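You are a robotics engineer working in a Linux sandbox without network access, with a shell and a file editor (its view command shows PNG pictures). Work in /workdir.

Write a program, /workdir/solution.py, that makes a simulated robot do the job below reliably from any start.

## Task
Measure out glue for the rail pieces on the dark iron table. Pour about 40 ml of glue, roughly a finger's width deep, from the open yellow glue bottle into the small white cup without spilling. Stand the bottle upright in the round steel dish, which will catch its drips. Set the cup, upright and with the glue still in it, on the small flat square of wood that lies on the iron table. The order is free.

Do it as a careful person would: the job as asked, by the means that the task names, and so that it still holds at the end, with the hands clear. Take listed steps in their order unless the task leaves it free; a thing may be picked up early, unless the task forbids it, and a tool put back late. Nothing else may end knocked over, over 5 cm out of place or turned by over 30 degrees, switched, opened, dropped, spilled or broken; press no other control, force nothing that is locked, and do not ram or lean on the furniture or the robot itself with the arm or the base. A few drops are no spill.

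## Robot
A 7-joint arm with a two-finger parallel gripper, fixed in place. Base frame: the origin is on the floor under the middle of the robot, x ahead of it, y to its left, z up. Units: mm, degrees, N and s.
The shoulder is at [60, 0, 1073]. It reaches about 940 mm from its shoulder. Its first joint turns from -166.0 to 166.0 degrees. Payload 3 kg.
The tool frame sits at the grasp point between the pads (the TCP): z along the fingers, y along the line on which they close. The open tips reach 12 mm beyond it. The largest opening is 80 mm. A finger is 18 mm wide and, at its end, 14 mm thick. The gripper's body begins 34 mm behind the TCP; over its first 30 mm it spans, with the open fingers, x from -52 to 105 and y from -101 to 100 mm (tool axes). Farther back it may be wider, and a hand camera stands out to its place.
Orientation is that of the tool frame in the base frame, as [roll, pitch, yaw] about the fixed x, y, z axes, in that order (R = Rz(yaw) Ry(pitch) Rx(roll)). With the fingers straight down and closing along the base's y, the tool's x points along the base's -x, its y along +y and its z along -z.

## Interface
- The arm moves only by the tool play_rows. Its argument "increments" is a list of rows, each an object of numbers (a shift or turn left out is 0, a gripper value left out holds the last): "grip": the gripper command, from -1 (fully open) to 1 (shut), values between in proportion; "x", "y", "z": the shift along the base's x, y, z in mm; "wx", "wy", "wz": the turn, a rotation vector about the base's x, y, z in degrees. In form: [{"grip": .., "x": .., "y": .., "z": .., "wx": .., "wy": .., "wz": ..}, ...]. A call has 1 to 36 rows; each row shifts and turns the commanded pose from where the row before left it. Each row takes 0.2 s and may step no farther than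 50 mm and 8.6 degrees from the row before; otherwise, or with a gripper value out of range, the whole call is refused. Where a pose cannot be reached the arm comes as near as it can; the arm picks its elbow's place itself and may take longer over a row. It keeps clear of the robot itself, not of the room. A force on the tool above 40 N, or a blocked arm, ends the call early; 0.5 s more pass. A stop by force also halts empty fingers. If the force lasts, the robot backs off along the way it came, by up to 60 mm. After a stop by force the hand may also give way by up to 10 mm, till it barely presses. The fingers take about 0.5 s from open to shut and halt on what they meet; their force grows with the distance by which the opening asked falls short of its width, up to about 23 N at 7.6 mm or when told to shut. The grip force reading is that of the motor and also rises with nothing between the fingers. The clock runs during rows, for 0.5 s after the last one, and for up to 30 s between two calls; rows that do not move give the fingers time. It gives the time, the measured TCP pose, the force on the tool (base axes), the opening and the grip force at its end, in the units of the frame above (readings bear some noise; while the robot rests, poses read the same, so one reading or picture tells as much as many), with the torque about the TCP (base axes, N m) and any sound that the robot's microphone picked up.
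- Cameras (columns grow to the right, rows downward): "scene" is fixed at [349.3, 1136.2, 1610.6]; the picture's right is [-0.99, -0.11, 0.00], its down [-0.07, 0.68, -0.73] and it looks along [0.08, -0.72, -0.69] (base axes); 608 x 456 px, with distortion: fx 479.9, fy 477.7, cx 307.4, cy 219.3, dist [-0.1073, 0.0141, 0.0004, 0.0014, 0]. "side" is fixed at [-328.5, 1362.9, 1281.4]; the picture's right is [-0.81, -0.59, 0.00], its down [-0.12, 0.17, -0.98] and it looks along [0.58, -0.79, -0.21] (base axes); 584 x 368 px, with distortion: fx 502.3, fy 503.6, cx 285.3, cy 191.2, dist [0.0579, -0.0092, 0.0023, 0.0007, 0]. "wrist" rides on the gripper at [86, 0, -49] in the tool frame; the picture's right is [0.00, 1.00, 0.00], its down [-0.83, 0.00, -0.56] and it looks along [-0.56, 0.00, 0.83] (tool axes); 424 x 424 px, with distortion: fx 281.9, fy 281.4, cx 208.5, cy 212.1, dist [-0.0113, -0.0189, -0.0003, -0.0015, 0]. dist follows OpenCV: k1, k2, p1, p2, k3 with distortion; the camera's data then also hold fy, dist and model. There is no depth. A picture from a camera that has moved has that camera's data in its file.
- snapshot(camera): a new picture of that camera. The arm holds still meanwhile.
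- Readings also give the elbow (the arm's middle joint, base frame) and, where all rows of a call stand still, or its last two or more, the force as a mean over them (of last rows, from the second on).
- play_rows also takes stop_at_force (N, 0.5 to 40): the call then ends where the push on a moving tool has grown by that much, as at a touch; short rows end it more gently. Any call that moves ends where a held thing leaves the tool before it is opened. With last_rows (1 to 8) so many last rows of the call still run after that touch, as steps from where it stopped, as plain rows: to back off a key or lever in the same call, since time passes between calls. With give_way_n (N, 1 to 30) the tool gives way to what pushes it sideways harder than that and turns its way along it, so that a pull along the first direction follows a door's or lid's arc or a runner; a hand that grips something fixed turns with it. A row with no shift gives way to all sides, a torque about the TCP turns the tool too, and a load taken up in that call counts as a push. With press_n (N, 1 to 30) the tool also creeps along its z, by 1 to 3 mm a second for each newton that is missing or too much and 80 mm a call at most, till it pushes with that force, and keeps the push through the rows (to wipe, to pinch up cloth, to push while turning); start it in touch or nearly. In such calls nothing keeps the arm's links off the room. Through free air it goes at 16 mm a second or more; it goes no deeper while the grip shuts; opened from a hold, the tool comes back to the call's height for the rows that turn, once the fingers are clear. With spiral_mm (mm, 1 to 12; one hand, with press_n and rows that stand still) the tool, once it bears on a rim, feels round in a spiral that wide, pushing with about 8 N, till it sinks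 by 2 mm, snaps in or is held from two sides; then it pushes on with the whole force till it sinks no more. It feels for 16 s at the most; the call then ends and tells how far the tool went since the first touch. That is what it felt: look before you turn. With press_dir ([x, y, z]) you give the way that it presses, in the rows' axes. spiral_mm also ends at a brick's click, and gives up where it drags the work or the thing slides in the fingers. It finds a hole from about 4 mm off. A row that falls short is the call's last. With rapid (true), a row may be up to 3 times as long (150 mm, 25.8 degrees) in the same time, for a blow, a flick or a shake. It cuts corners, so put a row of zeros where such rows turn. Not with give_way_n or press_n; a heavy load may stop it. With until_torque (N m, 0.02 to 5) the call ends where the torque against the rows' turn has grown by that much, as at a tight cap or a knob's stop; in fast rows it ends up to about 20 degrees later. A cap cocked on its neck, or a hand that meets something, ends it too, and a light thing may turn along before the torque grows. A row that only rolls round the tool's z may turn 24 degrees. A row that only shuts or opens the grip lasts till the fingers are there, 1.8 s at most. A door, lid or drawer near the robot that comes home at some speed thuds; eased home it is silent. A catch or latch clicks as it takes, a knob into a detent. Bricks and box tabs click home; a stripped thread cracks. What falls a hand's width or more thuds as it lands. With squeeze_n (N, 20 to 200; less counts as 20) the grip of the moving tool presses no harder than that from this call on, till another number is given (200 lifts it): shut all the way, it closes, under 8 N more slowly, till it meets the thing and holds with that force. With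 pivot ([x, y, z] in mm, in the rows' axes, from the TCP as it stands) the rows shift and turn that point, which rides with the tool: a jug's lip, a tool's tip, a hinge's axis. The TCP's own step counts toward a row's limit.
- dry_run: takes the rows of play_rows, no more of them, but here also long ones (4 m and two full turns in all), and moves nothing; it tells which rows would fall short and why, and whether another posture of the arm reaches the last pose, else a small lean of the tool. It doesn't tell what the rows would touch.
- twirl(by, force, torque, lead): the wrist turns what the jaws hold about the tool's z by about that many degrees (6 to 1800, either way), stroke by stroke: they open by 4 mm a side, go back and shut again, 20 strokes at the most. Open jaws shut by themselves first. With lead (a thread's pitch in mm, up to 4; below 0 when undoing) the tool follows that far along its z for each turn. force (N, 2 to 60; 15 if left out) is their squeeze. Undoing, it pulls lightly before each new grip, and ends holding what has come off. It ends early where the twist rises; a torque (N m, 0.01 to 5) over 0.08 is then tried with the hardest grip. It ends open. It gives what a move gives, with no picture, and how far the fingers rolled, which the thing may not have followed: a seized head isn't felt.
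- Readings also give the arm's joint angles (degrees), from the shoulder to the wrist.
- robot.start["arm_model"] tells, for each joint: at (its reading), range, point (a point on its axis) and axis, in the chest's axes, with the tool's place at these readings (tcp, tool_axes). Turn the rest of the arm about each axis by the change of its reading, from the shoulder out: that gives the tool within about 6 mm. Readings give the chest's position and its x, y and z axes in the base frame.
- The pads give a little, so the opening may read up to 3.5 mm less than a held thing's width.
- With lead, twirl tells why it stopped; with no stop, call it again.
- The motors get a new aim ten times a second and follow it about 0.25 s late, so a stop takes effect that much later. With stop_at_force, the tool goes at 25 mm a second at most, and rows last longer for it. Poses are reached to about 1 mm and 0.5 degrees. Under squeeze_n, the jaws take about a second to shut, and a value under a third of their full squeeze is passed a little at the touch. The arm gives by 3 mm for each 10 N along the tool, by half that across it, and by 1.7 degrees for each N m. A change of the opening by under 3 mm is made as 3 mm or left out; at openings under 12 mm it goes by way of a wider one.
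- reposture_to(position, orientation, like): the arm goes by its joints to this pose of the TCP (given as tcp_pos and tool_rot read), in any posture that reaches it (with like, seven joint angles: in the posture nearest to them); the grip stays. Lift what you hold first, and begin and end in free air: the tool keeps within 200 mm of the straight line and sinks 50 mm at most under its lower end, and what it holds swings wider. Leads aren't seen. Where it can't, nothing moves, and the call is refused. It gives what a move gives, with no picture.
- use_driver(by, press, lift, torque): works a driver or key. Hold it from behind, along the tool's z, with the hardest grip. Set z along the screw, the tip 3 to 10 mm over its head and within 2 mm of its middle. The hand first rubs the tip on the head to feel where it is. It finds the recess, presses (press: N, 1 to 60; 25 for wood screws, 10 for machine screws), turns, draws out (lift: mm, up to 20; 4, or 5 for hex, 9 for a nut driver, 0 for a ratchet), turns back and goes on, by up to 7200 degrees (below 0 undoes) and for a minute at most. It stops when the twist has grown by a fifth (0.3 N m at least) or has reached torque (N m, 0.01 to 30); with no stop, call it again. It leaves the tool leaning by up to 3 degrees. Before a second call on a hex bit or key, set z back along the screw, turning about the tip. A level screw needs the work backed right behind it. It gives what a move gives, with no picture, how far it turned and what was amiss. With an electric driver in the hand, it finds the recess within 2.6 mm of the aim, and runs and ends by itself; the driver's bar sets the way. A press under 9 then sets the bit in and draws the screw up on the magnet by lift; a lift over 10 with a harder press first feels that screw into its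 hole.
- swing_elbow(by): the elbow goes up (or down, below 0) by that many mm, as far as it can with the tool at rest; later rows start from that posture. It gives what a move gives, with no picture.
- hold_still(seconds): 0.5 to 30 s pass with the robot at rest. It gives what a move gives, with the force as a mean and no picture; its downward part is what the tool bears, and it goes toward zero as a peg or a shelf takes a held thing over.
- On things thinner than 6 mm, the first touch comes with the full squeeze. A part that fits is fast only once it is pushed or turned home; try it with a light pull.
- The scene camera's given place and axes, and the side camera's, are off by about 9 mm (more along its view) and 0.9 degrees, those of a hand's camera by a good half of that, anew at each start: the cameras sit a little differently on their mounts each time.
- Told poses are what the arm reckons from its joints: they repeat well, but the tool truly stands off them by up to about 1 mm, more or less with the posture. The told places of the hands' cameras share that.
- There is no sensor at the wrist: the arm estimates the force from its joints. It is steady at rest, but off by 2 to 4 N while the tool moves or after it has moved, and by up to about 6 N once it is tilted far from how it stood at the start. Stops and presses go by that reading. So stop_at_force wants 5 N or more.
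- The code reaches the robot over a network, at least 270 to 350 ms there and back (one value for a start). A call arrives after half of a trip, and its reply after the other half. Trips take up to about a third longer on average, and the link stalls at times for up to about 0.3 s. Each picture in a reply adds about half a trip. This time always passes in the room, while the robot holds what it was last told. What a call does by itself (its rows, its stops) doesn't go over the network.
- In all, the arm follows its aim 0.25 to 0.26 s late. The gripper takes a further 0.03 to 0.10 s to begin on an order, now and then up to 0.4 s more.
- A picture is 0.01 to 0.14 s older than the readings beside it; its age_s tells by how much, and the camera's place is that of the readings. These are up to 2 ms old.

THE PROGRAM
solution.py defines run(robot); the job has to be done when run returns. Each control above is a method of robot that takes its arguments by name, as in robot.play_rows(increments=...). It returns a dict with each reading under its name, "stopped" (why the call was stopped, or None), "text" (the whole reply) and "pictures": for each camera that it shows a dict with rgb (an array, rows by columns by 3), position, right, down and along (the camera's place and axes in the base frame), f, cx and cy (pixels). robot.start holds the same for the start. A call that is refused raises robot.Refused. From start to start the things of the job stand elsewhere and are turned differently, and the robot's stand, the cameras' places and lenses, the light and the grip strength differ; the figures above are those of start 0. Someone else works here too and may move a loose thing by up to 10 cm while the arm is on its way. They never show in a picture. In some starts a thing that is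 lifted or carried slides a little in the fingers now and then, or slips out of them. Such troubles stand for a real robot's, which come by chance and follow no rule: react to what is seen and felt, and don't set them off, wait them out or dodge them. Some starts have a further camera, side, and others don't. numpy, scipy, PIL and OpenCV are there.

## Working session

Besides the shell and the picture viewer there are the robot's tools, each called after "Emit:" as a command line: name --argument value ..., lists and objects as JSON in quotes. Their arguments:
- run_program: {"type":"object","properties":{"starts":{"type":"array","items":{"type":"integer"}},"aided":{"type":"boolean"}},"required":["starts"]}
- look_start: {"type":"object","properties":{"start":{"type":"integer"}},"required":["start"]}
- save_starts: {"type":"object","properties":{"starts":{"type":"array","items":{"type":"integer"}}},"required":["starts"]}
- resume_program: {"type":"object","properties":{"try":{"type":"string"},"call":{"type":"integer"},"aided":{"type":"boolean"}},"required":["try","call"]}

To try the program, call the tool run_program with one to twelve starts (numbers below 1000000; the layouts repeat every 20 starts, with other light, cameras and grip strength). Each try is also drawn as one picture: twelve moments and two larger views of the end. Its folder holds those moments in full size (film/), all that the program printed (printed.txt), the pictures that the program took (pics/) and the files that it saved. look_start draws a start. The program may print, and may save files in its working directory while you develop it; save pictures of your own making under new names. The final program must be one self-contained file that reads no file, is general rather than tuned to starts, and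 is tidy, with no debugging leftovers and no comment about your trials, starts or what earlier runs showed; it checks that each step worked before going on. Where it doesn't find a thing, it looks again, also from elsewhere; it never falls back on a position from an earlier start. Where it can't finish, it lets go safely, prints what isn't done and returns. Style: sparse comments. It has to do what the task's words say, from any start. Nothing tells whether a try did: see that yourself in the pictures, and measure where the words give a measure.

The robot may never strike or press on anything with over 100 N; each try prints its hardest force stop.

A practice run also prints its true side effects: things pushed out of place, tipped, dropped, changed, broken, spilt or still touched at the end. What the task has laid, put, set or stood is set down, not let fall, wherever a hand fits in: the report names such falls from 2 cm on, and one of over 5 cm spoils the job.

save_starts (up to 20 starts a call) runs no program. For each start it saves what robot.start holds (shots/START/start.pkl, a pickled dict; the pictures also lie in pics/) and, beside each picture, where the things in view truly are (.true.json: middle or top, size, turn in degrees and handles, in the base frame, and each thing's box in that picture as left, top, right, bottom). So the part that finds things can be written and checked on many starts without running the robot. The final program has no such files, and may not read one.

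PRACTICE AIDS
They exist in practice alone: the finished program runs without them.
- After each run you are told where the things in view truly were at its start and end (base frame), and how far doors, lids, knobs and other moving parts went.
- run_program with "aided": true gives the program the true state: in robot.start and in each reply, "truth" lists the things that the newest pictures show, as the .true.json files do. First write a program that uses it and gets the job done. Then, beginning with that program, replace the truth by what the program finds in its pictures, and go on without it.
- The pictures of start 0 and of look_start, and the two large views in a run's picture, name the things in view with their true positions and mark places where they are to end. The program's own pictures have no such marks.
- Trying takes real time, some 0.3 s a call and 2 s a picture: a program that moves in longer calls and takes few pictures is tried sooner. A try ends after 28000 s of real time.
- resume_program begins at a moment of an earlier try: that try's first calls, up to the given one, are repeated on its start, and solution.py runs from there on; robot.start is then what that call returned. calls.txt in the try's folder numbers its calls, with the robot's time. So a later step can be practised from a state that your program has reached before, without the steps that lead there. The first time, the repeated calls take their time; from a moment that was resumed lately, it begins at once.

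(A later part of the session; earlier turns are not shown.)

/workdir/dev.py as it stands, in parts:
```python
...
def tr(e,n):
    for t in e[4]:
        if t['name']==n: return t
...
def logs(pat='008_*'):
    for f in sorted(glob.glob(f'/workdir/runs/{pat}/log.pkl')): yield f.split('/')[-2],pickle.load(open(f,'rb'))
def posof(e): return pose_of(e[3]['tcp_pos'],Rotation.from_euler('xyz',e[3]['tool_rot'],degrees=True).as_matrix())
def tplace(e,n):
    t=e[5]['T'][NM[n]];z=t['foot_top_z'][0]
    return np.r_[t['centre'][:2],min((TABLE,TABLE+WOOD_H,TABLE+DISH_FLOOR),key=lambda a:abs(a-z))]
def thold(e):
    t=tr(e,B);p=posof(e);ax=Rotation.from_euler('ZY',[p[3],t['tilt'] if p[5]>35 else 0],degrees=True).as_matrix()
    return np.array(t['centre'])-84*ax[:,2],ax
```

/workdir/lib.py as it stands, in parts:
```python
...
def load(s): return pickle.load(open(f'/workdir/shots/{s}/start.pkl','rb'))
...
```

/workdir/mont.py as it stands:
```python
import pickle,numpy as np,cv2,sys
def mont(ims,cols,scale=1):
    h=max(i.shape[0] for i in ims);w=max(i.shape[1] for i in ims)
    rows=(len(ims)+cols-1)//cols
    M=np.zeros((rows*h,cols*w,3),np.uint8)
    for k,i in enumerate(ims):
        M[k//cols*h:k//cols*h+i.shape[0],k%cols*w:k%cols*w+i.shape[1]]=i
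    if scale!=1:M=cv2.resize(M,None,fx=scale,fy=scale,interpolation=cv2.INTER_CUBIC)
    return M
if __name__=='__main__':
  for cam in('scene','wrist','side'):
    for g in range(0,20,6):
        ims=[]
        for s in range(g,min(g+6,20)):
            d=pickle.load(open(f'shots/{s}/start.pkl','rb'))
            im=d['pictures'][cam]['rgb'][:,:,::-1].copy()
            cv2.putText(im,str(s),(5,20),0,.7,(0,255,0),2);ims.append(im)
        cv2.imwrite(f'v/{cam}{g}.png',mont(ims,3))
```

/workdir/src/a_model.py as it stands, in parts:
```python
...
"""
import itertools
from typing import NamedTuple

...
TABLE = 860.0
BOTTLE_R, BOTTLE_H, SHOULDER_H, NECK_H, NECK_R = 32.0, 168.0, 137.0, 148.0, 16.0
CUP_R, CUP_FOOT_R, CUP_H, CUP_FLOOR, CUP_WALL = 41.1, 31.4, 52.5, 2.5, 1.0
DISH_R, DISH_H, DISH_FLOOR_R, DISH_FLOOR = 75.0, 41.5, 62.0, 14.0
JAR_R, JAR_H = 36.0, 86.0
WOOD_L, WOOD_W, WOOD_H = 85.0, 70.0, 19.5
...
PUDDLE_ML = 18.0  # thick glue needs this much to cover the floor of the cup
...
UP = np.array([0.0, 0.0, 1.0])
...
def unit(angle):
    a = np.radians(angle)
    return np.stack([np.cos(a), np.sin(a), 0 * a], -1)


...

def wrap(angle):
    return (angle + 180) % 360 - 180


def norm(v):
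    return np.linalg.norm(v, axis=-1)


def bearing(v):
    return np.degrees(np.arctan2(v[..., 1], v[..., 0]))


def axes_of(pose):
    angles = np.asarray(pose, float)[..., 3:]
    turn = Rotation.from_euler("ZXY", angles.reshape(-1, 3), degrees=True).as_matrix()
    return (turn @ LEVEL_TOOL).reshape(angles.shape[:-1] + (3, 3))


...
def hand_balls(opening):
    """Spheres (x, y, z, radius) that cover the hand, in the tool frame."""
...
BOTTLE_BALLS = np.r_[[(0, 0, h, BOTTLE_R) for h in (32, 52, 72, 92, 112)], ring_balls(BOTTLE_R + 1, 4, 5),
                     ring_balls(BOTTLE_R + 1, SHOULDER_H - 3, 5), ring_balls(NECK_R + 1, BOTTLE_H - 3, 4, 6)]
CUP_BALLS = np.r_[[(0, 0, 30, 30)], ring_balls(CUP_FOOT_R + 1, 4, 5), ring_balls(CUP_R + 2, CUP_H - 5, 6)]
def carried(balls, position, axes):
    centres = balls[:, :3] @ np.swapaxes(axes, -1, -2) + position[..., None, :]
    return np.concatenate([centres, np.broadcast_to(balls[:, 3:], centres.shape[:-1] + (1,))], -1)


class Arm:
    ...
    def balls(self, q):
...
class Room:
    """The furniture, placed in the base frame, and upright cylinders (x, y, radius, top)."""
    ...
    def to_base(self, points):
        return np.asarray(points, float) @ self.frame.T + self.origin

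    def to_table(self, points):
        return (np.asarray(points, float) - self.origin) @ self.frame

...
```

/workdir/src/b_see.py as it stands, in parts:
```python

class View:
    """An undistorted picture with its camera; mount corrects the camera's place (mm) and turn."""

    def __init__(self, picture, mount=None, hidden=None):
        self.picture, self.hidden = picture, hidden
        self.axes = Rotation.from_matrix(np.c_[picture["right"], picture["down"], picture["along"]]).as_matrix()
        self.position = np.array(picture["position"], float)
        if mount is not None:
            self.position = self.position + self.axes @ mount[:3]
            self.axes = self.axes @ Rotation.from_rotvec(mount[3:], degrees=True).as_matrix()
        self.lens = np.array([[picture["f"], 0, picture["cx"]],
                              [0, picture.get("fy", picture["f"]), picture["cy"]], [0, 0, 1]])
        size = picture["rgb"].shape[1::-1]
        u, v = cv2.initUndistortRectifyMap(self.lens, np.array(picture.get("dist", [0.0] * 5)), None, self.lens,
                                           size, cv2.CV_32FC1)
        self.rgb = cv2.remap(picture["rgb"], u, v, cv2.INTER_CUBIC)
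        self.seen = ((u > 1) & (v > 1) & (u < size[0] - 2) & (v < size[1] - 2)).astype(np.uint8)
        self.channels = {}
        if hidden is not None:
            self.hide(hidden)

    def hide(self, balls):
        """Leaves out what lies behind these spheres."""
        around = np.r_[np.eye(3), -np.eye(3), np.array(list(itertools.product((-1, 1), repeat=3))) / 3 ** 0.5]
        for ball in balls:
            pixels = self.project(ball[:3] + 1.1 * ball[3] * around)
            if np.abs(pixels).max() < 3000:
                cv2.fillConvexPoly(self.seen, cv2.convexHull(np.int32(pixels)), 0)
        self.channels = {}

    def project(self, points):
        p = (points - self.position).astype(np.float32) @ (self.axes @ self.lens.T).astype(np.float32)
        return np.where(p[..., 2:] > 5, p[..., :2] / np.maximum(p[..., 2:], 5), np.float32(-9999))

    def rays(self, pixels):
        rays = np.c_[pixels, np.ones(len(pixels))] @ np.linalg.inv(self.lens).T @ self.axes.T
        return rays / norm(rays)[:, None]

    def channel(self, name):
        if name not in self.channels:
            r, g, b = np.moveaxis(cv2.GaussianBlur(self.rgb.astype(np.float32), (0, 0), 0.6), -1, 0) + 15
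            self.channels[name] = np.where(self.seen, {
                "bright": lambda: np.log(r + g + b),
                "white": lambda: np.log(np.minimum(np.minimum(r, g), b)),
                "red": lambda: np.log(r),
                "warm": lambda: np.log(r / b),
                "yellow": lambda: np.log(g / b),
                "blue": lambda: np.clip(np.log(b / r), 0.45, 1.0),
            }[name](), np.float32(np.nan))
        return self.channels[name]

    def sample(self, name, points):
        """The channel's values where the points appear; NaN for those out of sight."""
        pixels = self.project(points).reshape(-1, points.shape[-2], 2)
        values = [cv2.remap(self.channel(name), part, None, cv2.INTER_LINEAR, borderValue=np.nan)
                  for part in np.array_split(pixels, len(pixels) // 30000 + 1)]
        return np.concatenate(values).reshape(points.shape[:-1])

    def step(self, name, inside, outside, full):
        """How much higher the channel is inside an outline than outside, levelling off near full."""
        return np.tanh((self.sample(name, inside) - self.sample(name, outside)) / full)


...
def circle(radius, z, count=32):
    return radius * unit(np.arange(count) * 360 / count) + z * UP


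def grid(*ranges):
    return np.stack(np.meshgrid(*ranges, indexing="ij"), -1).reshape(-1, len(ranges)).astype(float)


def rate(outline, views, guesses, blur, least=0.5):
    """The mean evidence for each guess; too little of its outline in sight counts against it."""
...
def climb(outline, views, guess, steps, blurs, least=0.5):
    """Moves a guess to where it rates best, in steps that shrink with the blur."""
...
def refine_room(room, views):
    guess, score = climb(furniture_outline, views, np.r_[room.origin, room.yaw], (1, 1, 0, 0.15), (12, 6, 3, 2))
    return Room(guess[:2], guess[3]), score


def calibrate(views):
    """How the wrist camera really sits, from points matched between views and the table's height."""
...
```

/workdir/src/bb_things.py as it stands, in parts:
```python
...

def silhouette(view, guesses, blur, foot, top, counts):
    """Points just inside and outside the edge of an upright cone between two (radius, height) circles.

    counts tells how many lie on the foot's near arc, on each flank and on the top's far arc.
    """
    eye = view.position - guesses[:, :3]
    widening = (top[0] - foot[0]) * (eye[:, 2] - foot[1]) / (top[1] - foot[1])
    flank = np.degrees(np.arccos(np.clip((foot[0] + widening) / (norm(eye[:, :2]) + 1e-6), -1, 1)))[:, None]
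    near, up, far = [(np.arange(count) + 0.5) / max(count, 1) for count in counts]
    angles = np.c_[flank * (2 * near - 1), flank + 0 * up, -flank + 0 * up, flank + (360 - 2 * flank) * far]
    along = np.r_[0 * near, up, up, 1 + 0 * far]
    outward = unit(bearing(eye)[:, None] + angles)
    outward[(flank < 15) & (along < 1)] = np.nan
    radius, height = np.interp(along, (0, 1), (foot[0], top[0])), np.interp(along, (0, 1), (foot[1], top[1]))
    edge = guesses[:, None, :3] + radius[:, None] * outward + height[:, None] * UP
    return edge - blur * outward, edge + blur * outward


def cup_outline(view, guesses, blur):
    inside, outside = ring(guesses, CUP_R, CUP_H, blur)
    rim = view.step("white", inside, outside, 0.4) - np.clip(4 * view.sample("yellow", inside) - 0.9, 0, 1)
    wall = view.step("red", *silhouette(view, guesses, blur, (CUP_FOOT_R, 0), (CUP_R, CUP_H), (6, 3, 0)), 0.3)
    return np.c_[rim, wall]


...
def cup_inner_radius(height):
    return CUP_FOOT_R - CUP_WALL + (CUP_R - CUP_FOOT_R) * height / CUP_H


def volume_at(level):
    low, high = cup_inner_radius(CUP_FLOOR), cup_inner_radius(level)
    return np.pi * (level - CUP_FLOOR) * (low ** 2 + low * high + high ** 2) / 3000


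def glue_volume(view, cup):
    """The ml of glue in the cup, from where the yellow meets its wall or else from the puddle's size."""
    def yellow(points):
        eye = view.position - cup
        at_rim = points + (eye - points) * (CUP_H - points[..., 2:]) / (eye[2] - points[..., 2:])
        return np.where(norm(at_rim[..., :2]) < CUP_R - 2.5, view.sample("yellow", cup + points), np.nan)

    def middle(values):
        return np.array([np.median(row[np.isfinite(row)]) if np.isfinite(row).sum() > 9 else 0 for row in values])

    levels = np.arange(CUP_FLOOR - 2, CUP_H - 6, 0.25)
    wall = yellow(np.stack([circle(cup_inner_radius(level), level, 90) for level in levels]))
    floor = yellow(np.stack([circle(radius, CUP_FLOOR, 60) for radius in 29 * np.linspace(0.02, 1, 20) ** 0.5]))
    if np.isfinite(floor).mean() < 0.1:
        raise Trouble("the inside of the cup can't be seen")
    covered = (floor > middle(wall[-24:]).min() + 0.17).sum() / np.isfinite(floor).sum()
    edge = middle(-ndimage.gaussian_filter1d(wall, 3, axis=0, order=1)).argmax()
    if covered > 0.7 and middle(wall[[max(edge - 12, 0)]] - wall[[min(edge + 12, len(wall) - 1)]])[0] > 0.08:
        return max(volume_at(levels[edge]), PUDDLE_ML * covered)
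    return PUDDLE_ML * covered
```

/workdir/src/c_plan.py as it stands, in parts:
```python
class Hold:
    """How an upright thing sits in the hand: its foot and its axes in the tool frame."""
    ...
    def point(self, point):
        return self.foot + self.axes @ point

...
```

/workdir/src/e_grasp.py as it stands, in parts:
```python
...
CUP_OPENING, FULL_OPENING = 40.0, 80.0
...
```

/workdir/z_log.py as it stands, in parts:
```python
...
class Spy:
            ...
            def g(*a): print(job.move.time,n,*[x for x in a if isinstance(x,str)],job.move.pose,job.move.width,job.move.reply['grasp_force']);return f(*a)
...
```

View /workdir/v/a.png

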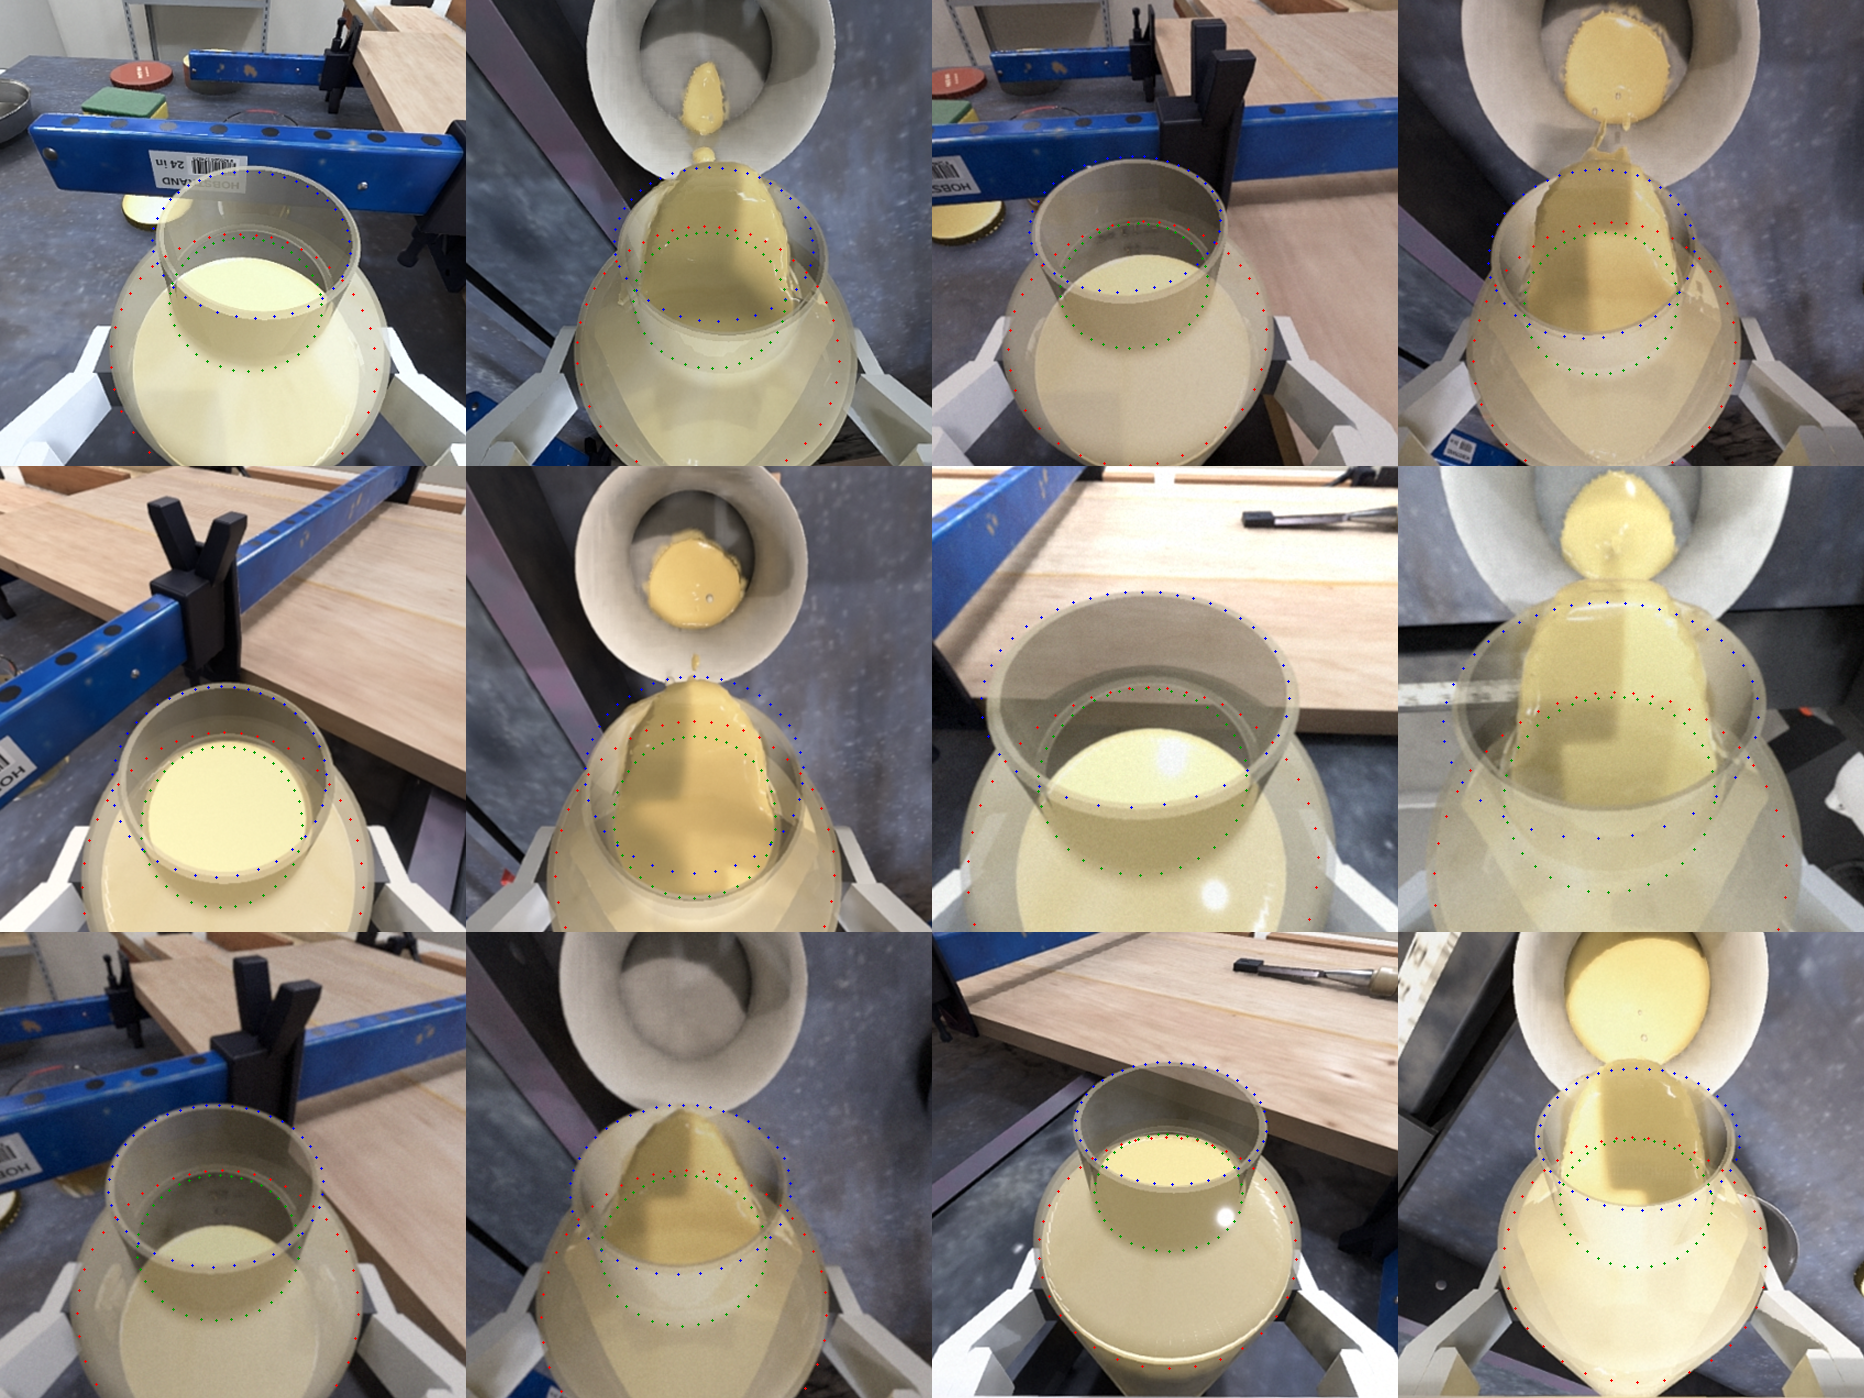

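```bash
cd /workdir && python3 - <<'E'
from dev import *
from lib import load
def cam(d,p):
    R=Rotation.from_euler('xyz',d['tool_rot'],degrees=True).as_matrix()
    return ((np.array(p['position'])-d['tcp_pos'])@R).round(),(np.array(p['along'])@R).round(2).tolist(),round(p['f']),p['rgb'].shape[:2]
for s in range(20):
    d=load(s);print(s,*cam(d,d['pictures']['wrist']),'|',np.round(d['pictures']['scene']['position']),d['pictures']['scene']['rgb'].shape[:2],np.round(d['chest position'][2]),np.round(d['tcp_pos']))
for n,L in logs(): print(n,L[-1][5]['mount'],L[-1][5]['room'])
E
```

```text
0 [ 86.  -0. -50.] [-0.56, 0.0, 0.83] 282 (424, 424) | [ 349. 1136. 1611.] (456, 608) 1073.0 [ 122.  360. 1233.]
1 [ 86.   0. -50.] [-0.56, -0.0, 0.83] 282 (424, 424) | [ 930.  368. 1583.] (456, 608) 1073.0 [ 237. -313. 1144.]
2 [ 86.   0. -50.] [-0.56, 0.0, 0.83] 282 (424, 424) | [1008.  184. 1677.] (456, 608) 1073.0 [ 234.  375. 1223.]
3 [ 86.  -0. -50.] [-0.56, -0.0, 0.83] 282 (424, 424) | [ 930.  424. 1598.] (456, 608) 1073.0 [ 382. -149. 1184.]
4 [ 86.  -1. -50.] [-0.56, -0.0, 0.83] 282 (424, 424) | [1296. -352. 1459.] (456, 608) 1073.0 [ 372. -204. 1200.]
5 [ 86.  -1. -50.] [-0.56, -0.0, 0.83] 282 (424, 424) | [ 582.  900. 1691.] (456, 608) 1073.0 [ 257.  412. 1155.]
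6 [ 87.   0. -50.] [-0.56, -0.0, 0.83] 282 (424, 424) | [ 966.  641. 1756.] (456, 608) 1073.0 [  82.  450. 1154.]
7 [ 86.   0. -50.] [-0.56, -0.0, 0.83] 282 (424, 424) | [ 817.  -96. 1718.] (456, 608) 1073.0 [ 228.  337. 1217.]
8 [ 86.   0. -49.] [-0.56, -0.0, 0.83] 282 (424, 424) | [ 789.  846. 1655.] (456, 608) 1073.0 [ 360.  190. 1231.]
9 [ 86.  -0. -50.] [-0.56, -0.0, 0.83] 282 (424, 424) | [ 945. 1010. 1490.] (456, 608) 1073.0 [ 307.  313. 1151.]
10 [ 86.  -1. -49.] [-0.56, 0.0, 0.83] 282 (424, 424) | [ 705.  573. 1549.] (456, 608) 1073.0 [ 340. -214. 1242.]
11 [ 86.  -1. -50.] [-0.56, -0.0, 0.83] 282 (424, 424) | [ 881.  413. 1562.] (456, 608) 1073.0 [ 261. -316. 1193.]
12 [ 86.  -0. -49.] [-0.56, -0.0, 0.83] 282 (424, 424) | [ 551.  -49. 1628.] (456, 608) 1073.0 [ 215.  330. 1203.]
13 [ 86.   0. -49.] [-0.56, -0.0, 0.83] 282 (424, 424) | [ 180. 1048. 1468.] (456, 608) 1073.0 [ 318.  263. 1159.]
14 [ 86.  -0. -49.] [-0.56, -0.0, 0.83] 282 (424, 424) | [1032.  575. 1670.] (456, 608) 1073.0 [ 407.  315. 1160.]
15 [ 86.  -0. -49.] [-0.56, 0.0, 0.83] 282 (424, 424) | [ 989. -716. 1903.] (456, 608) 1073.0 [ 405.   32. 1227.]
16 [ 86.   0. -50.] [-0.56, -0.0, 0.83] 282 (424, 424) | [-331.  985. 1528.] (456, 608) 1073.0 [ 238.  331. 1180.]
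17 [ 86.   0. -50.] [-0.56, 0.0, 0.83] 282 (424, 424) | [ 561.  460. 1708.] (456, 608) 1073.0 [ 292. -289. 1212.]
18 [ 86.  -0. -49.] [-0.56, -0.0, 0.83] 282 (424, 424) | [ 290.  472. 1504.] (456, 608) 1073.0 [ 303. -253. 1165.]
19 [ 86.  -1. -50.] [-0.56, 0.0, 0.83] 282 (424, 424) | [ 655. -620. 1714.] (456, 608) 1073.0 [ 378.  -48. 1219.]
008_start0 [-2.8  3.4 -3.9  0.2 -0.4 -0. ] (array([321. , 256.7,   0. ]), np.float64(0.15000000000000002))
008_start12 [ 3.6 -0.2 -9.8 -0.1 -0.2 -0. ] (array([321., 255.,   0.]), np.float64(-0.1))
008_start2 [ 5.9  5.2 -4.7 -0.1  0.1  0.1] (array([318., 256.,   0.]), np.float64(-0.24999999999999994))
008_start3 [ 0.8 -5.   2.   0.2 -0.1 -0. ] (array([373., -81.,   0.]), np.float64(-45.099999999999994))
008_start4 [ 1.4 -0.3  5.9 -0.1  0.8  0.4] (array([371. , -78.7,   0. ]), np.float64(-45.250000000000014))
008_start5 [-0.4  2.7  3.5 -0.4  0.1  0.1] (array([433.3,  19. ,   0. ]), np.float64(44.85))
008_start6 [ 2.5  2.7  1.4  0.4  0.2 -0.3] (array([368.7, 256.3,   0. ]), np.float64(-0.05))
008_start7 [ -0.6   2.2 -11.8  -0.5  -0.2   0. ] (array([369.7, 256.3,   0. ]), np.float64(-0.24999999999999978))
```

```bash
cd /workdir && python3 - <<'E'
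p='/workdir/src/b_see.py';s=open(p).read()
a=s.index('class View');b=s.index('    def project(')
s=s[:a]+'''class View:
    """An undistorted picture with its camera."""

    def __init__(self, picture):
        self.axes = Rotation.from_matrix(np.c_[picture["right"], picture["down"], picture["along"]]).as_matrix()
        self.position = np.array(picture["position"], float)
        self.lens = np.array([[picture["f"], 0, picture["cx"]],
                              [0, picture.get("fy", picture["f"]), picture["cy"]], [0, 0, 1]])
        size = picture["rgb"].shape[1::-1]
        u, v = cv2.initUndistortRectifyMap(self.lens, np.array(picture.get("dist", [0.0] * 5)), None, self.lens,
                                           size, cv2.CV_32FC1)
        self.rgb = cv2.remap(picture["rgb"], u, v, cv2.INTER_CUBIC)
        self.seen = ((u > 1) & (v > 1) & (u < size[0] - 2) & (v < size[1] - 2)).astype(np.uint8)
        self.channels = {}

    def corrected(self, mount):
        """The view with its camera shifted (mm) and turned (degrees) in its own axes."""
        view = copy.copy(self)
        view.position = self.position + self.axes @ mount[:3]
        view.axes = self.axes @ Rotation.from_rotvec(mount[3:], degrees=True).as_matrix()
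        return view

    def without(self, solids):
        """The view less what these convex sets of points cover."""
        view = copy.copy(self)
        view.seen, view.channels = self.seen.copy(), {}
        for points in solids:
            pixels = self.project(points)
            pixels = pixels[pixels[:, 0] != -9999]
            if len(pixels) > 2:
                cv2.fillConvexPoly(view.seen, cv2.convexHull(np.int32(pixels)), 0)
        return view

'''+s[b:]
s=s.replace('''                "blue": lambda''','''                "chroma": lambda: (r + g) / 2 - b,
                "blue": lambda''')
s=s.replace('''def grid(*ranges):''','''def ball_solids(balls):
    around = grid(*[(-1, 0, 1)] * 3)
    return balls[:, None, :3] + 1.1 * balls[:, None, 3:] * around / np.maximum(norm(around), 1)[:, None]


def grid(*ranges):''')
open(p,'w').write(s)

p='/workdir/src/a_model.py';s=open(p).read()
s=s.replace("import itertools\n","import copy\nimport itertools\n").replace("32.0, 168.0, 137.0, 148.0, 16.0","32.0, 168.0, 135.0, 148.0, 16.0")
open(p,'w').write(s)

p='/workdir/src/bb_things.py';s=open(p).read()
a=s.index('def silhouette');b=s.index('def cup_outline')
s=s[:a]+'''def silhouette(view, feet, blur, low, high, counts, axes=np.eye(3)):
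    """Points just inside and outside the edge of a cone between two (radius, height) circles.

    counts tells how many lie on the low circle's near arc, on each flank and on the high one's far arc.
    """
    eye = ((view.position - feet[:, None, :3]) @ axes)[:, 0]
    widening = (high[0] - low[0]) * (eye[:, 2] - low[1]) / (high[1] - low[1])
    flank = np.degrees(np.arccos(np.clip((low[0] + widening) / (norm(eye[:, :2]) + 1e-6), -1, 1)))[:, None]
    near, up, far = [(np.arange(count) + 0.5) / max(count, 1) for count in counts]
    angles = np.c_[flank * (2 * near - 1), flank + 0 * up, -flank + 0 * up, flank + (360 - 2 * flank) * far]
    along = np.r_[0 * near, up, up, 1 + 0 * far]
    outward = unit(bearing(eye)[:, None] + angles)
    outward[(flank < 15) & (along < 1)] = np.nan
    radius, height = [np.interp(along, (0, 1), ends)[:, None] for ends in zip(low, high)]
    return [feet[:, None, :3] + ((radius + side * blur) * outward + height * UP) @ np.swapaxes(axes, -1, -2)
            for side in (-1, 1)]


'''+s[b:]
a=s.index('def glue_volume')
s=s[:a]+'''def glue_volume(view, cup):
    """The ml of glue in the cup, from where the yellow meets its wall or else from the puddle's size."""
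    def colours(radii, heights):
        points = np.stack([circle(radius, height, 90) for radius, height in np.broadcast(radii, heights)])
        eye = view.position - cup
        at_rim = points + (eye - points) * (CUP_H - points[..., 2:]) / (eye[2] - points[..., 2:])
        return np.where(norm(at_rim[..., :2]) < CUP_R - 2.5, view.sample("chroma", cup + points), np.nan)

    def medians(rows):
        return np.array([np.median(row[np.isfinite(row)]) if np.isfinite(row).sum() > 12 else np.nan for row in rows])

    levels = np.arange(CUP_FLOOR - 4, CUP_H - 2, 0.25)
    wall, floor = colours(cup_inner_radius(levels), levels), colours(29 * np.linspace(0.02, 1, 20) ** 0.5, CUP_FLOOR)
    steps = medians(wall[:-20] - wall[20:])
    if np.isfinite(floor).mean() < 0.12 or np.isnan(steps[:80]).any():
        return None
    bare = np.nanmin(medians(wall[40:]))
    covered = (floor > bare + 28).sum() / np.isfinite(floor).sum()
    if np.nanmax(steps) > 18 and covered > 0.5:
        falls = np.nan_to_num(medians(-ndimage.gaussian_filter1d(wall, 3, axis=0, order=1)))
        edge = np.nanargmax(steps) + falls[np.nanargmax(steps):][:21].argmax()
        return max(volume_at(levels[edge]), PUDDLE_ML * covered)
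    return PUDDLE_ML * covered


def held_outline(hold):
    """The outline of a bottle in the hand, for guesses of its mouth's place and its swing, in the tool frame."""
    def outline(view, guesses, blur):
        axes = swing_matrix(guesses[:, 3]) @ hold.axes
        feet = guesses[:, :3] - BOTTLE_H * axes[..., 2]
        lips = [feet[:, None] + circle(NECK_R + out * blur / 3, BOTTLE_H, 48) @ np.swapaxes(axes, 1, 2)
                for out in (-1, 1)]
        mouth = np.maximum(np.abs(view.step("bright", *lips, 0.15)), np.abs(view.step("yellow", *lips, 0.08)))
        body = silhouette(view, feet, 0.7 * blur, (BOTTLE_R, 100), (BOTTLE_R, SHOULDER_H), (0, 3, 24), axes)
        shoulder = np.maximum(np.abs(view.step("bright", *body, 0.2)), view.step("yellow", *body, 0.1))
        return np.c_[mouth, np.delete(shoulder, np.s_[13:23], 1)]
    return outline
'''
open(p,'w').write(s)
p='/workdir/src/a_model.py';s=open(p).read()
s=s.replace('''def wrap(''','''def swing_matrix(angle):
    return Rotation.from_euler("y", angle, degrees=True).as_matrix()


def wrap(''')
open(p,'w').write(s)
E
cat > t_held.py <<'E'
from dev import *
import time
for n,L in logs(sys.argv[1]):
    G=[e for e in L if e[5]['held']=='bottle' and e[1]=='wrist' and tr(e,B)]
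    G=G[:4]+G[4::8];o=[]
    for e in G:
        p=posof(e);R=axes_of(p);v=View(e[2]).corrected(e[5]['mount']);v.position=(v.position-p[:3])@R;v.axes=R.T@v.axes
        H=Hold([0,0,0,0,0,14.],np.zeros(3),BOTTLE_BALLS) if 0 else Hold(np.array([0,0,0,0,0,14.]),np.array([3,0,-100.]),BOTTLE_BALLS)
        f,ax=thold(e);tm=(f+168*ax[:,2]-p[:3])@R;tp=p[5]-(tr(e,B)['tilt'] if p[5]>35 else 0)-14
        t=time.time();g,sc=fit_held(v,H)
        o.append((*(g[:3]-tm),g[3]-tp,tp,sc))
    o=np.array(o)
    if len(o): print(n,len(o),'mean',o.mean(0)[:4],'max',np.abs(o).max(0)[:5],'sc',o[:,5].min().round(2),round(time.time()-t,2))
E
cat >> src/bb_things.py <<'E'


def fit_held(view, hold):
    """The mouth's place and the swing of a held bottle, which may have slid or swung between the pads."""
    slide, ahead, aside, swing = grid(np.arange(-14, 5, 1.2), np.arange(-4, 7, 1.2), (-1.2, 0, 1.2),
                                      np.arange(-6, 21, 2.5)).T
    mouths = hold.point(BOTTLE_H * UP) + np.c_[ahead, aside, slide] @ hold.axes.T
    guesses = np.c_[(swing_matrix(swing) @ mouths[..., None])[..., 0], swing]
    scores = rate(held_outline(hold), [view], guesses, 2.5)
    return max((climb(held_outline(hold), [view], guess, (0.7, 0.5, 0.7, 2), (2.5, 1.3))
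                for guess in guesses[np.argsort(-scores)[:24:6]]), key=lambda item: item[1])
E
python3 - <<'E'
from dev import *
H=Hold(np.array([0,0,0,0,0,14.]),np.array([3,0,-100.]),BOTTLE_BALLS);H2=Hold(np.array([0,0,0,0,0,24.]),np.array([3,0,-100.]),BOTTLE_BALLS)
print(np.abs(swing_matrix(10)@H.axes-H2.axes).max(),np.abs(swing_matrix(-10)@H.axes-H2.axes).max())
E
python3 t_held.py '008_*'
```

```text
3.3306690738754696e-16 0.33698016933167496
008_start0 17 mean [ 0.7  1.1 -1.2 -0.9] max [1.8 2.3 2.4 2.5 4.9] sc 0.83 0.21
008_start12 18 mean [-0.1 -0.7  0.2  0. ] max [1.4 1.9 1.5 2.3 1.1] sc 0.82 0.2
008_start2 9 mean [ 0.4  0.5 -0.  -0.3] max [1.  1.1 1.2 1.5 5.1] sc 0.8 0.19
008_start3 9 mean [-0.3  0.4 -1.9  2.3] max [ 1.8  1.1 13.5 16.6  3. ] sc 0.83 0.24
008_start4 18 mean [ 0.6  0.1  0.1 -0.8] max [ 7.   1.5 11.7  6.1  1.5] sc 0.76 0.2
008_start5 3 mean [-0.3 -0.9  0.6 -0. ] max [1.  2.  2.5 0.9 0.1] sc 0.86 0.23
008_start6 18 mean [ 0.  -0.6  1.1 -0.4] max [0.8 1.4 2.1 1.3 0.9] sc 0.79 0.22
008_start7 17 mean [-1.  -0.4 -2.   2.3] max [ 9.6  1.1 19.6 22.6  5.6] sc 0.8 0.2
```

```bash
cd /workdir && python3 - <<'E'
s=open('t_held.py').read()
s=s.replace("import time\n","import time\nims=[]\n").replace("G[4::8]","G[4::5]").replace("        o.append(","""        if norm(g[:3]-tm)>4.5 and len(ims)<8:
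            im=big(v,1.1);ax=swing_matrix(g[3])@H.axes;ft=g[:3]-168*ax[:,2]
            for r,h,col in ((16,168,(255,0,0)),(32,135,(0,0,255))):
                for q in v.project(ft+circle(r,h,40)@ax.T): cv2.circle(im,np.int32(q*1.1+.5),1,col,-1)
            g2,s2=climb(held_outline(H),[v],np.r_[tm,tp],(.7,.5,.7,2),(2.5,1.3))
            cv2.putText(im,f'{sc:.2f} true {s2:.2f} {g2[:3]-tm}',(5,20),0,.6,(0,255,0),2);ims.append(im)
        o.append(""")+"if ims: cv2.imwrite('v/a.png',mont(ims,4,1))\n"
open('t_held.py','w').write(s)
E
python3 t_held.py '008_*' >/dev/null
```

```text
(no output)
```

View /workdir/v/a.png

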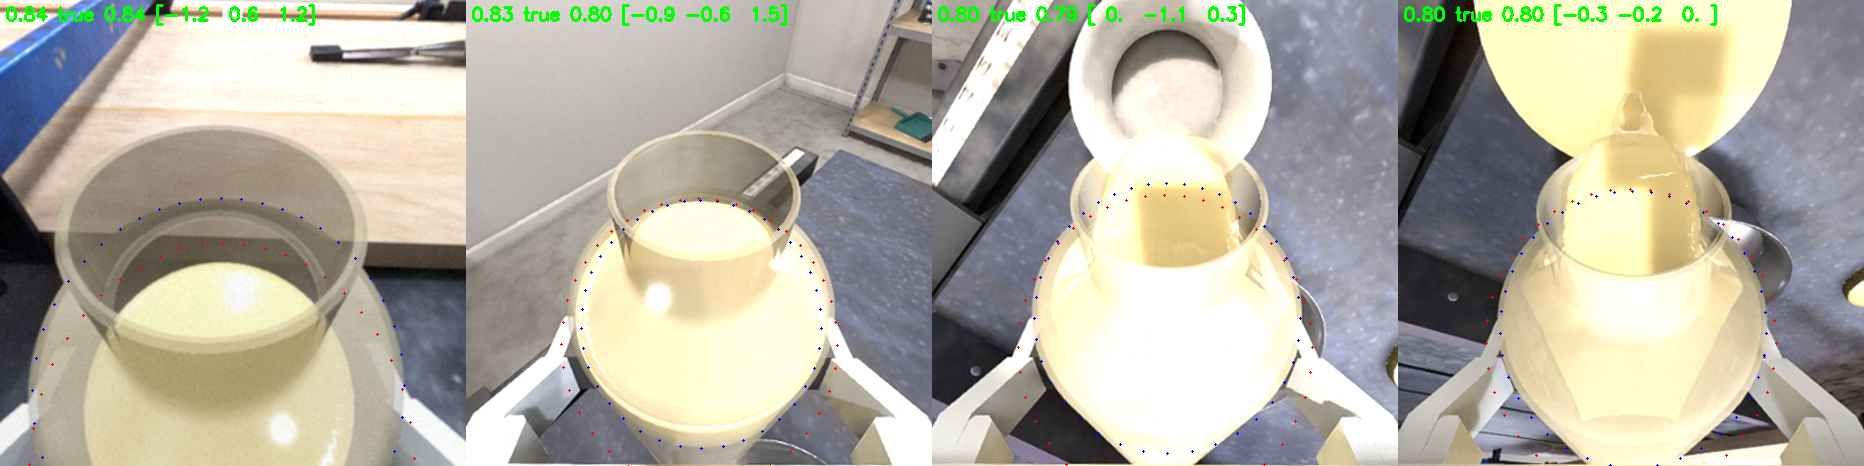

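```bash
cd /workdir && python3 - <<'E'
p='/workdir/src/bb_things.py';s=open(p).read()
a=s.index("        mouth = np.maximum");b=s.index("    return outline")
s=s[:a]+'''        neck = silhouette(view, feet, blur / 2, (NECK_R, NECK_H + 6), (NECK_R, BOTTLE_H), (0, 3, 0), axes)
        body = silhouette(view, feet, 0.7 * blur, (BOTTLE_R, 100), (BOTTLE_R, SHOULDER_H), (0, 3, 24), axes)
        edges = [np.concatenate([a, b, np.delete(c, np.s_[13:23], 1)], 1) for a, b, c in zip(lips, neck, body)]
        evidence = np.maximum(np.abs(view.step("bright", *edges, 0.18)), np.abs(view.step("yellow", *edges, 0.09)))
        return evidence - 0.007 * norm(guesses[:, None, :3] - hold.point(BOTTLE_H * UP))
'''+s[b:]
open(p,'w').write(s)
E
python3 t_held.py '008_*'
cat > src/f_eyes.py <<'E'


class Thing(NamedTuple):
    outline: Callable
    profiles: tuple  # convex pieces, each as (radius, height) circles
    sure: float  # the rating from which it counts as found
    support: str = None
    balls: np.ndarray = None
    opening: float = 0.0
    widths: tuple = ()

    @property
    def radius(self):
        return max(radius for radius, _ in self.profiles[0])

    @property
    def height(self):
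        return self.profiles[-1][-1][1]

    def gripped(self, width):
        return self.widths[0] < width < self.widths[1]

    def solids(self, foot, axes=np.eye(3), margin=2.5):
        return [foot + np.concatenate([circle(radius + margin, height, 24) for radius, height in profile]) @ axes.T
                for profile in self.profiles]


THINGS = {
    "bottle": Thing(bottle_outline, (((BOTTLE_R, 0), (BOTTLE_R, SHOULDER_H), (NECK_R, NECK_H)),
                                     ((NECK_R, NECK_H), (NECK_R, BOTTLE_H))),
                    0.4, "dish", BOTTLE_BALLS, FULL_OPENING, (55, 68)),
    "cup": Thing(cup_outline, (((CUP_FOOT_R, 0), (CUP_R, CUP_H)),), 0.4, "wood", CUP_BALLS, CUP_OPENING, (1.5, 9)),
    "dish": Thing(dish_outline, (((DISH_R, 0), (DISH_R, DISH_H)),), 0.4),
    "wood": Thing(wood_outline, (((48.0, 0), (48.0, WOOD_H)),), 0.4),
    "jar": Thing(jar_outline, (((JAR_R, 0), (JAR_R, JAR_H)),), 0.4),
}
SEATS = {"wood": (WOOD_H, 40.0), "dish": (DISH_FLOOR, 36.0)}  # how high and how wide a support carries a thing


class Eyes:
    """Takes pictures and keeps track of where the things stand."""

    def __init__(self, robot, move, arm):
        self.robot, self.move, self.arm = robot, move, arm
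        self.room = self.mount = self.scene_mount = None
        self.at = {}
        pictures = robot.start["pictures"]
        self.first = [self.scene(pictures["scene"]), self.wrist(pictures["wrist"])]

    def hand(self):
        return carried(hand_balls(self.move.width), self.move.pose[:3], axes_of(self.move.pose))

    def wrist(self, picture=None):
        view = View(picture or self.robot.snapshot(camera="wrist")["pictures"]["wrist"])
        if self.mount is None:
            return view.without(ball_solids(self.hand()[-8:] + (0, 0, 0, 2)))
        return view.corrected(self.mount).without(ball_solids(self.hand()[-8:]))

    def scene(self, picture=None):
        view = View(picture or self.robot.snapshot(camera="scene")["pictures"]["scene"])
        if self.scene_mount is not None:
            view = view.corrected(self.scene_mount)
        return view.without(ball_solids(np.r_[self.hand(), self.arm.balls(self.move.q)]))

    def scene_middle(self):
        scene = self.first[0]
        return scene.position + scene.axes[:, 2] * (TABLE - scene.position[2]) / scene.axes[2, 2]

    def find_room(self, views):
        self.room, score = find_room(self.first + views)
        return score > 0.25

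    def cylinders(self, *left_out):
        if self.mount is None:
            return [(0, 0, 3000, TABLE + BOTTLE_H + 20)]
        return [(x, y, THINGS[name].radius + 1, z + THINGS[name].height)
                for name, (x, y, z) in self.at.items() if name not in left_out]

    def missing(self):
        return [name for name in ("bottle", "cup", "dish", "wood") if name not in self.at]

    def seat(self, support):
        return self.at[support] + SEATS[support][0] * UP

    def stands_on(self, name, support):
        if name not in self.at or support not in self.at:
            return False
        offset = self.at[name] - self.seat(support)
        return abs(offset[2]) < 5 and norm(offset) < {"wood": 12, "dish": 28}[support]

    def lose(self, name):
        self.at.pop(name, None)

    def guesses(self, name, places, held=None):
        """Ways for a thing to stand at those of these places on the table that have room for it."""
        thing, local = THINGS[name], self.room.to_table(places)
        places = places[(local[:, 0] > 0) & (local[:, 0] < 560) & (np.abs(local[:, 1]) > 80) & (local[:, 1] < 700)]
        for other in set(self.at) - {name, held, thing.support}:
            if THINGS[other].support != name:
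                places = places[norm(places[:, :2] - self.at[other][:2]) > 0.8 * thing.radius + 0.6 * THINGS[other].radius]
        if thing.support in self.at:
            height, reach = SEATS[thing.support]
            places = np.r_[places, places[norm(places - self.at[thing.support]) < reach] + height * UP]
        turns = np.arange(0, 180, 15) if name == "wood" else [0]
        return np.c_[np.repeat(places, len(turns), 0), np.tile(turns, len(places))]

    def search(self, name, views, places, held=None, blurs=(8, 4, 2)):
        guesses = self.guesses(name, places, held)
        if not len(guesses):
            return None, -1.0
        return search(THINGS[name].outline, views, guesses, (1, 1, 0, 1.5 * (name == "wood")), blurs)

    def uncovered(self, name, views):
        """The views less what stands on this thing."""
        over = [solid for other, thing in THINGS.items() if thing.support == name and other in self.at
                and self.at[other][2] > TABLE + 5 for solid in thing.solids(self.at[other])]
        return [view.without(over) for view in views] if over else views

    def seek(self, views):
        """Searches the whole table for what is missing."""
        places = self.room.to_base(grid(np.arange(10, 560, 10), np.arange(-400, 690, 10), [TABLE]))
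        for name in THINGS:
            if views and name not in self.at:
                guess, score = self.search(name, self.uncovered(name, views), places)
                if score > THINGS[name].sure:
                    self.at[name] = guess[:3]

    def study(self, views):
        self.mount = calibrate(views)
        views = [view.corrected(self.mount) for view in views]
        self.room = refine_room(self.room, views)[0]
        self.seek(views)
E
cat > t_seek.py <<'E'
from dev import *
import time
class M: pass
def eyes_for(e):
    E=Eyes.__new__(Eyes);E.move=M();E.room=Room(*L[-1][5]['room']);E.mount=None;E.scene_mount=None;E.at={};return E
def setm(E,e): E.move.pose=posof(e);E.move.width=e[3]['width'];E.move.q=np.array(e[3]['joint angles'])
if __name__=='__main__':
  for n,L in logs(sys.argv[1]):
    E=eyes_for(L[0]);V=[]
    S=[e for e in L if e[0]=='survey']
    for e in S: setm(E,e);V.append(E.wrist(e[2]))
    t=time.time();E.mount=calibrate(V);V=[v.corrected(E.mount) for v in V];E.room=refine_room(E.room,V)[0]
    places=E.room.to_base(grid(np.arange(10,560,10),np.arange(-400,690,10),[TABLE]));o=[]
    for k in THINGS:
        tp=tplace(S[-1],k) if k!='jar' else E.room.to_base([460,319,TABLE])
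        g,sc=E.search(k,V,places);g2,s2=E.search(k,V,places[norm(places-tp)>45])
        if norm(g2[:2]-tp[:2])<15:s2=0
        E.at[k]=g[:3];o.append(f'{k} {g[:2]-tp[:2]} {sc:.2f}/{s2:.2f}')
    print(n[4:],len(V),*o,f'{time.time()-t:.0f}s')
E
sed -i 's/from typing import NamedTuple/from typing import Callable, NamedTuple/' src/a_model.py; python3 t_seek.py '008_*'
```

```text
008_start0 25 mean [ 0.9  1.4 -1.3 -1.2] max [1.6 2.2 2.5 2.8 5.5] sc 0.72 0.21
008_start12 26 mean [-0.1 -0.8  0.2  0.1] max [1.2 2.  1.4 2.1 1.2] sc 0.75 0.2
008_start2 12 mean [ 0.3  0.6 -0.3 -0.1] max [1.4 1.1 1.8 2.6 5.1] sc 0.7 0.22
008_start3 11 mean [-1.   0.5 -0.6  0.6] max [2.  0.9 1.2 7.  3.5] sc 0.73 0.19
008_start4 26 mean [ 1.   0.   1.3 -1.2] max [1.8 1.3 2.  3.  1.6] sc 0.68 0.21
008_start5 3 mean [-0.  -0.9 -0.2 -0.2] max [0.2 2.  0.2 0.9 0.1] sc 0.78 0.25
008_start6 26 mean [-0.1 -0.5  1.3 -0.4] max [0.7 1.1 2.6 2.1 0.8] sc 0.68 0.19
008_start7 24 mean [-0.2 -0.4  0.2 -0. ] max [0.9 1.3 1.3 2.7 6.2] sc 0.75 0.2
start0 5 bottle [-0.3  1.5] 0.57/0.32 cup [0.  1.9] 0.83/0.34 dish [-0.1  1.6] 0.62/0.29 wood [0.  1.5] 0.60/0.36 jar [-96.   -9.9] 0.42/0.42 6s
start12 5 bottle [ 0.9 -1.5] 0.71/0.33 cup [ 0.6 -2.3] 0.70/0.29 dish [ 0.8 -1.7] 0.63/0.32 wood [ 0.5 -0.8] 0.67/0.40 jar [-97.4 -10. ] 0.35/0.35 6s
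start2 5 bottle [-2.1  1. ] 0.43/0.31 cup [-1.  -0.7] 0.78/0.27 dish [ 0.1 -0.6] 0.57/0.23 wood [ 0.4 -0.2] 0.52/0.48 jar [-96.   -9.2] 0.37/0.37 5s
start3 5 bottle [0.1 0.8] 0.59/0.33 cup [ 1.7 -0.4] 0.81/0.24 dish [ 2.  -0.1] 0.64/0.25 wood [1.  0.3] 0.57/0.44 jar [-75.   61.1] 0.42/0.42 6s
start4 5 bottle [-0.8  2.1] 0.49/0.33 cup [-0.4  0.2] 0.78/0.24 dish [-0.5 -1.4] 0.54/0.24 wood [ 0.1 -0.7] 0.54/0.44 jar [-74.2  60.6] 0.42/0.42 5s
start5 5 bottle [-2.4 -1.2] 0.44/0.36 cup [-0.2 -0. ] 0.72/0.32 dish [-0.1  0.5] 0.65/0.21 wood [-0.6 -0.6] 0.59/0.32 jar [-62.5 -75.6] 0.42/0.42 5s
start6 5 bottle [-3.2 -0.8] 0.42/0.29 cup [ 0.2 -1.1] 0.76/0.30 dish [-0.1 -1.2] 0.53/0.27 wood [-1.6  0.6] 0.42/0.40 jar [-95.3 -11.6] 0.32/0.32 6s
start7 5 bottle [-2.4 -0.9] 0.45/0.31 cup [-0.1 -0.2] 0.74/0.34 dish [ 0.2 -0.1] 0.57/0.29 wood [216.4 300.2] 0.44/0.44 jar [-96.7  -9.2] 0.40/0.40 5s
```

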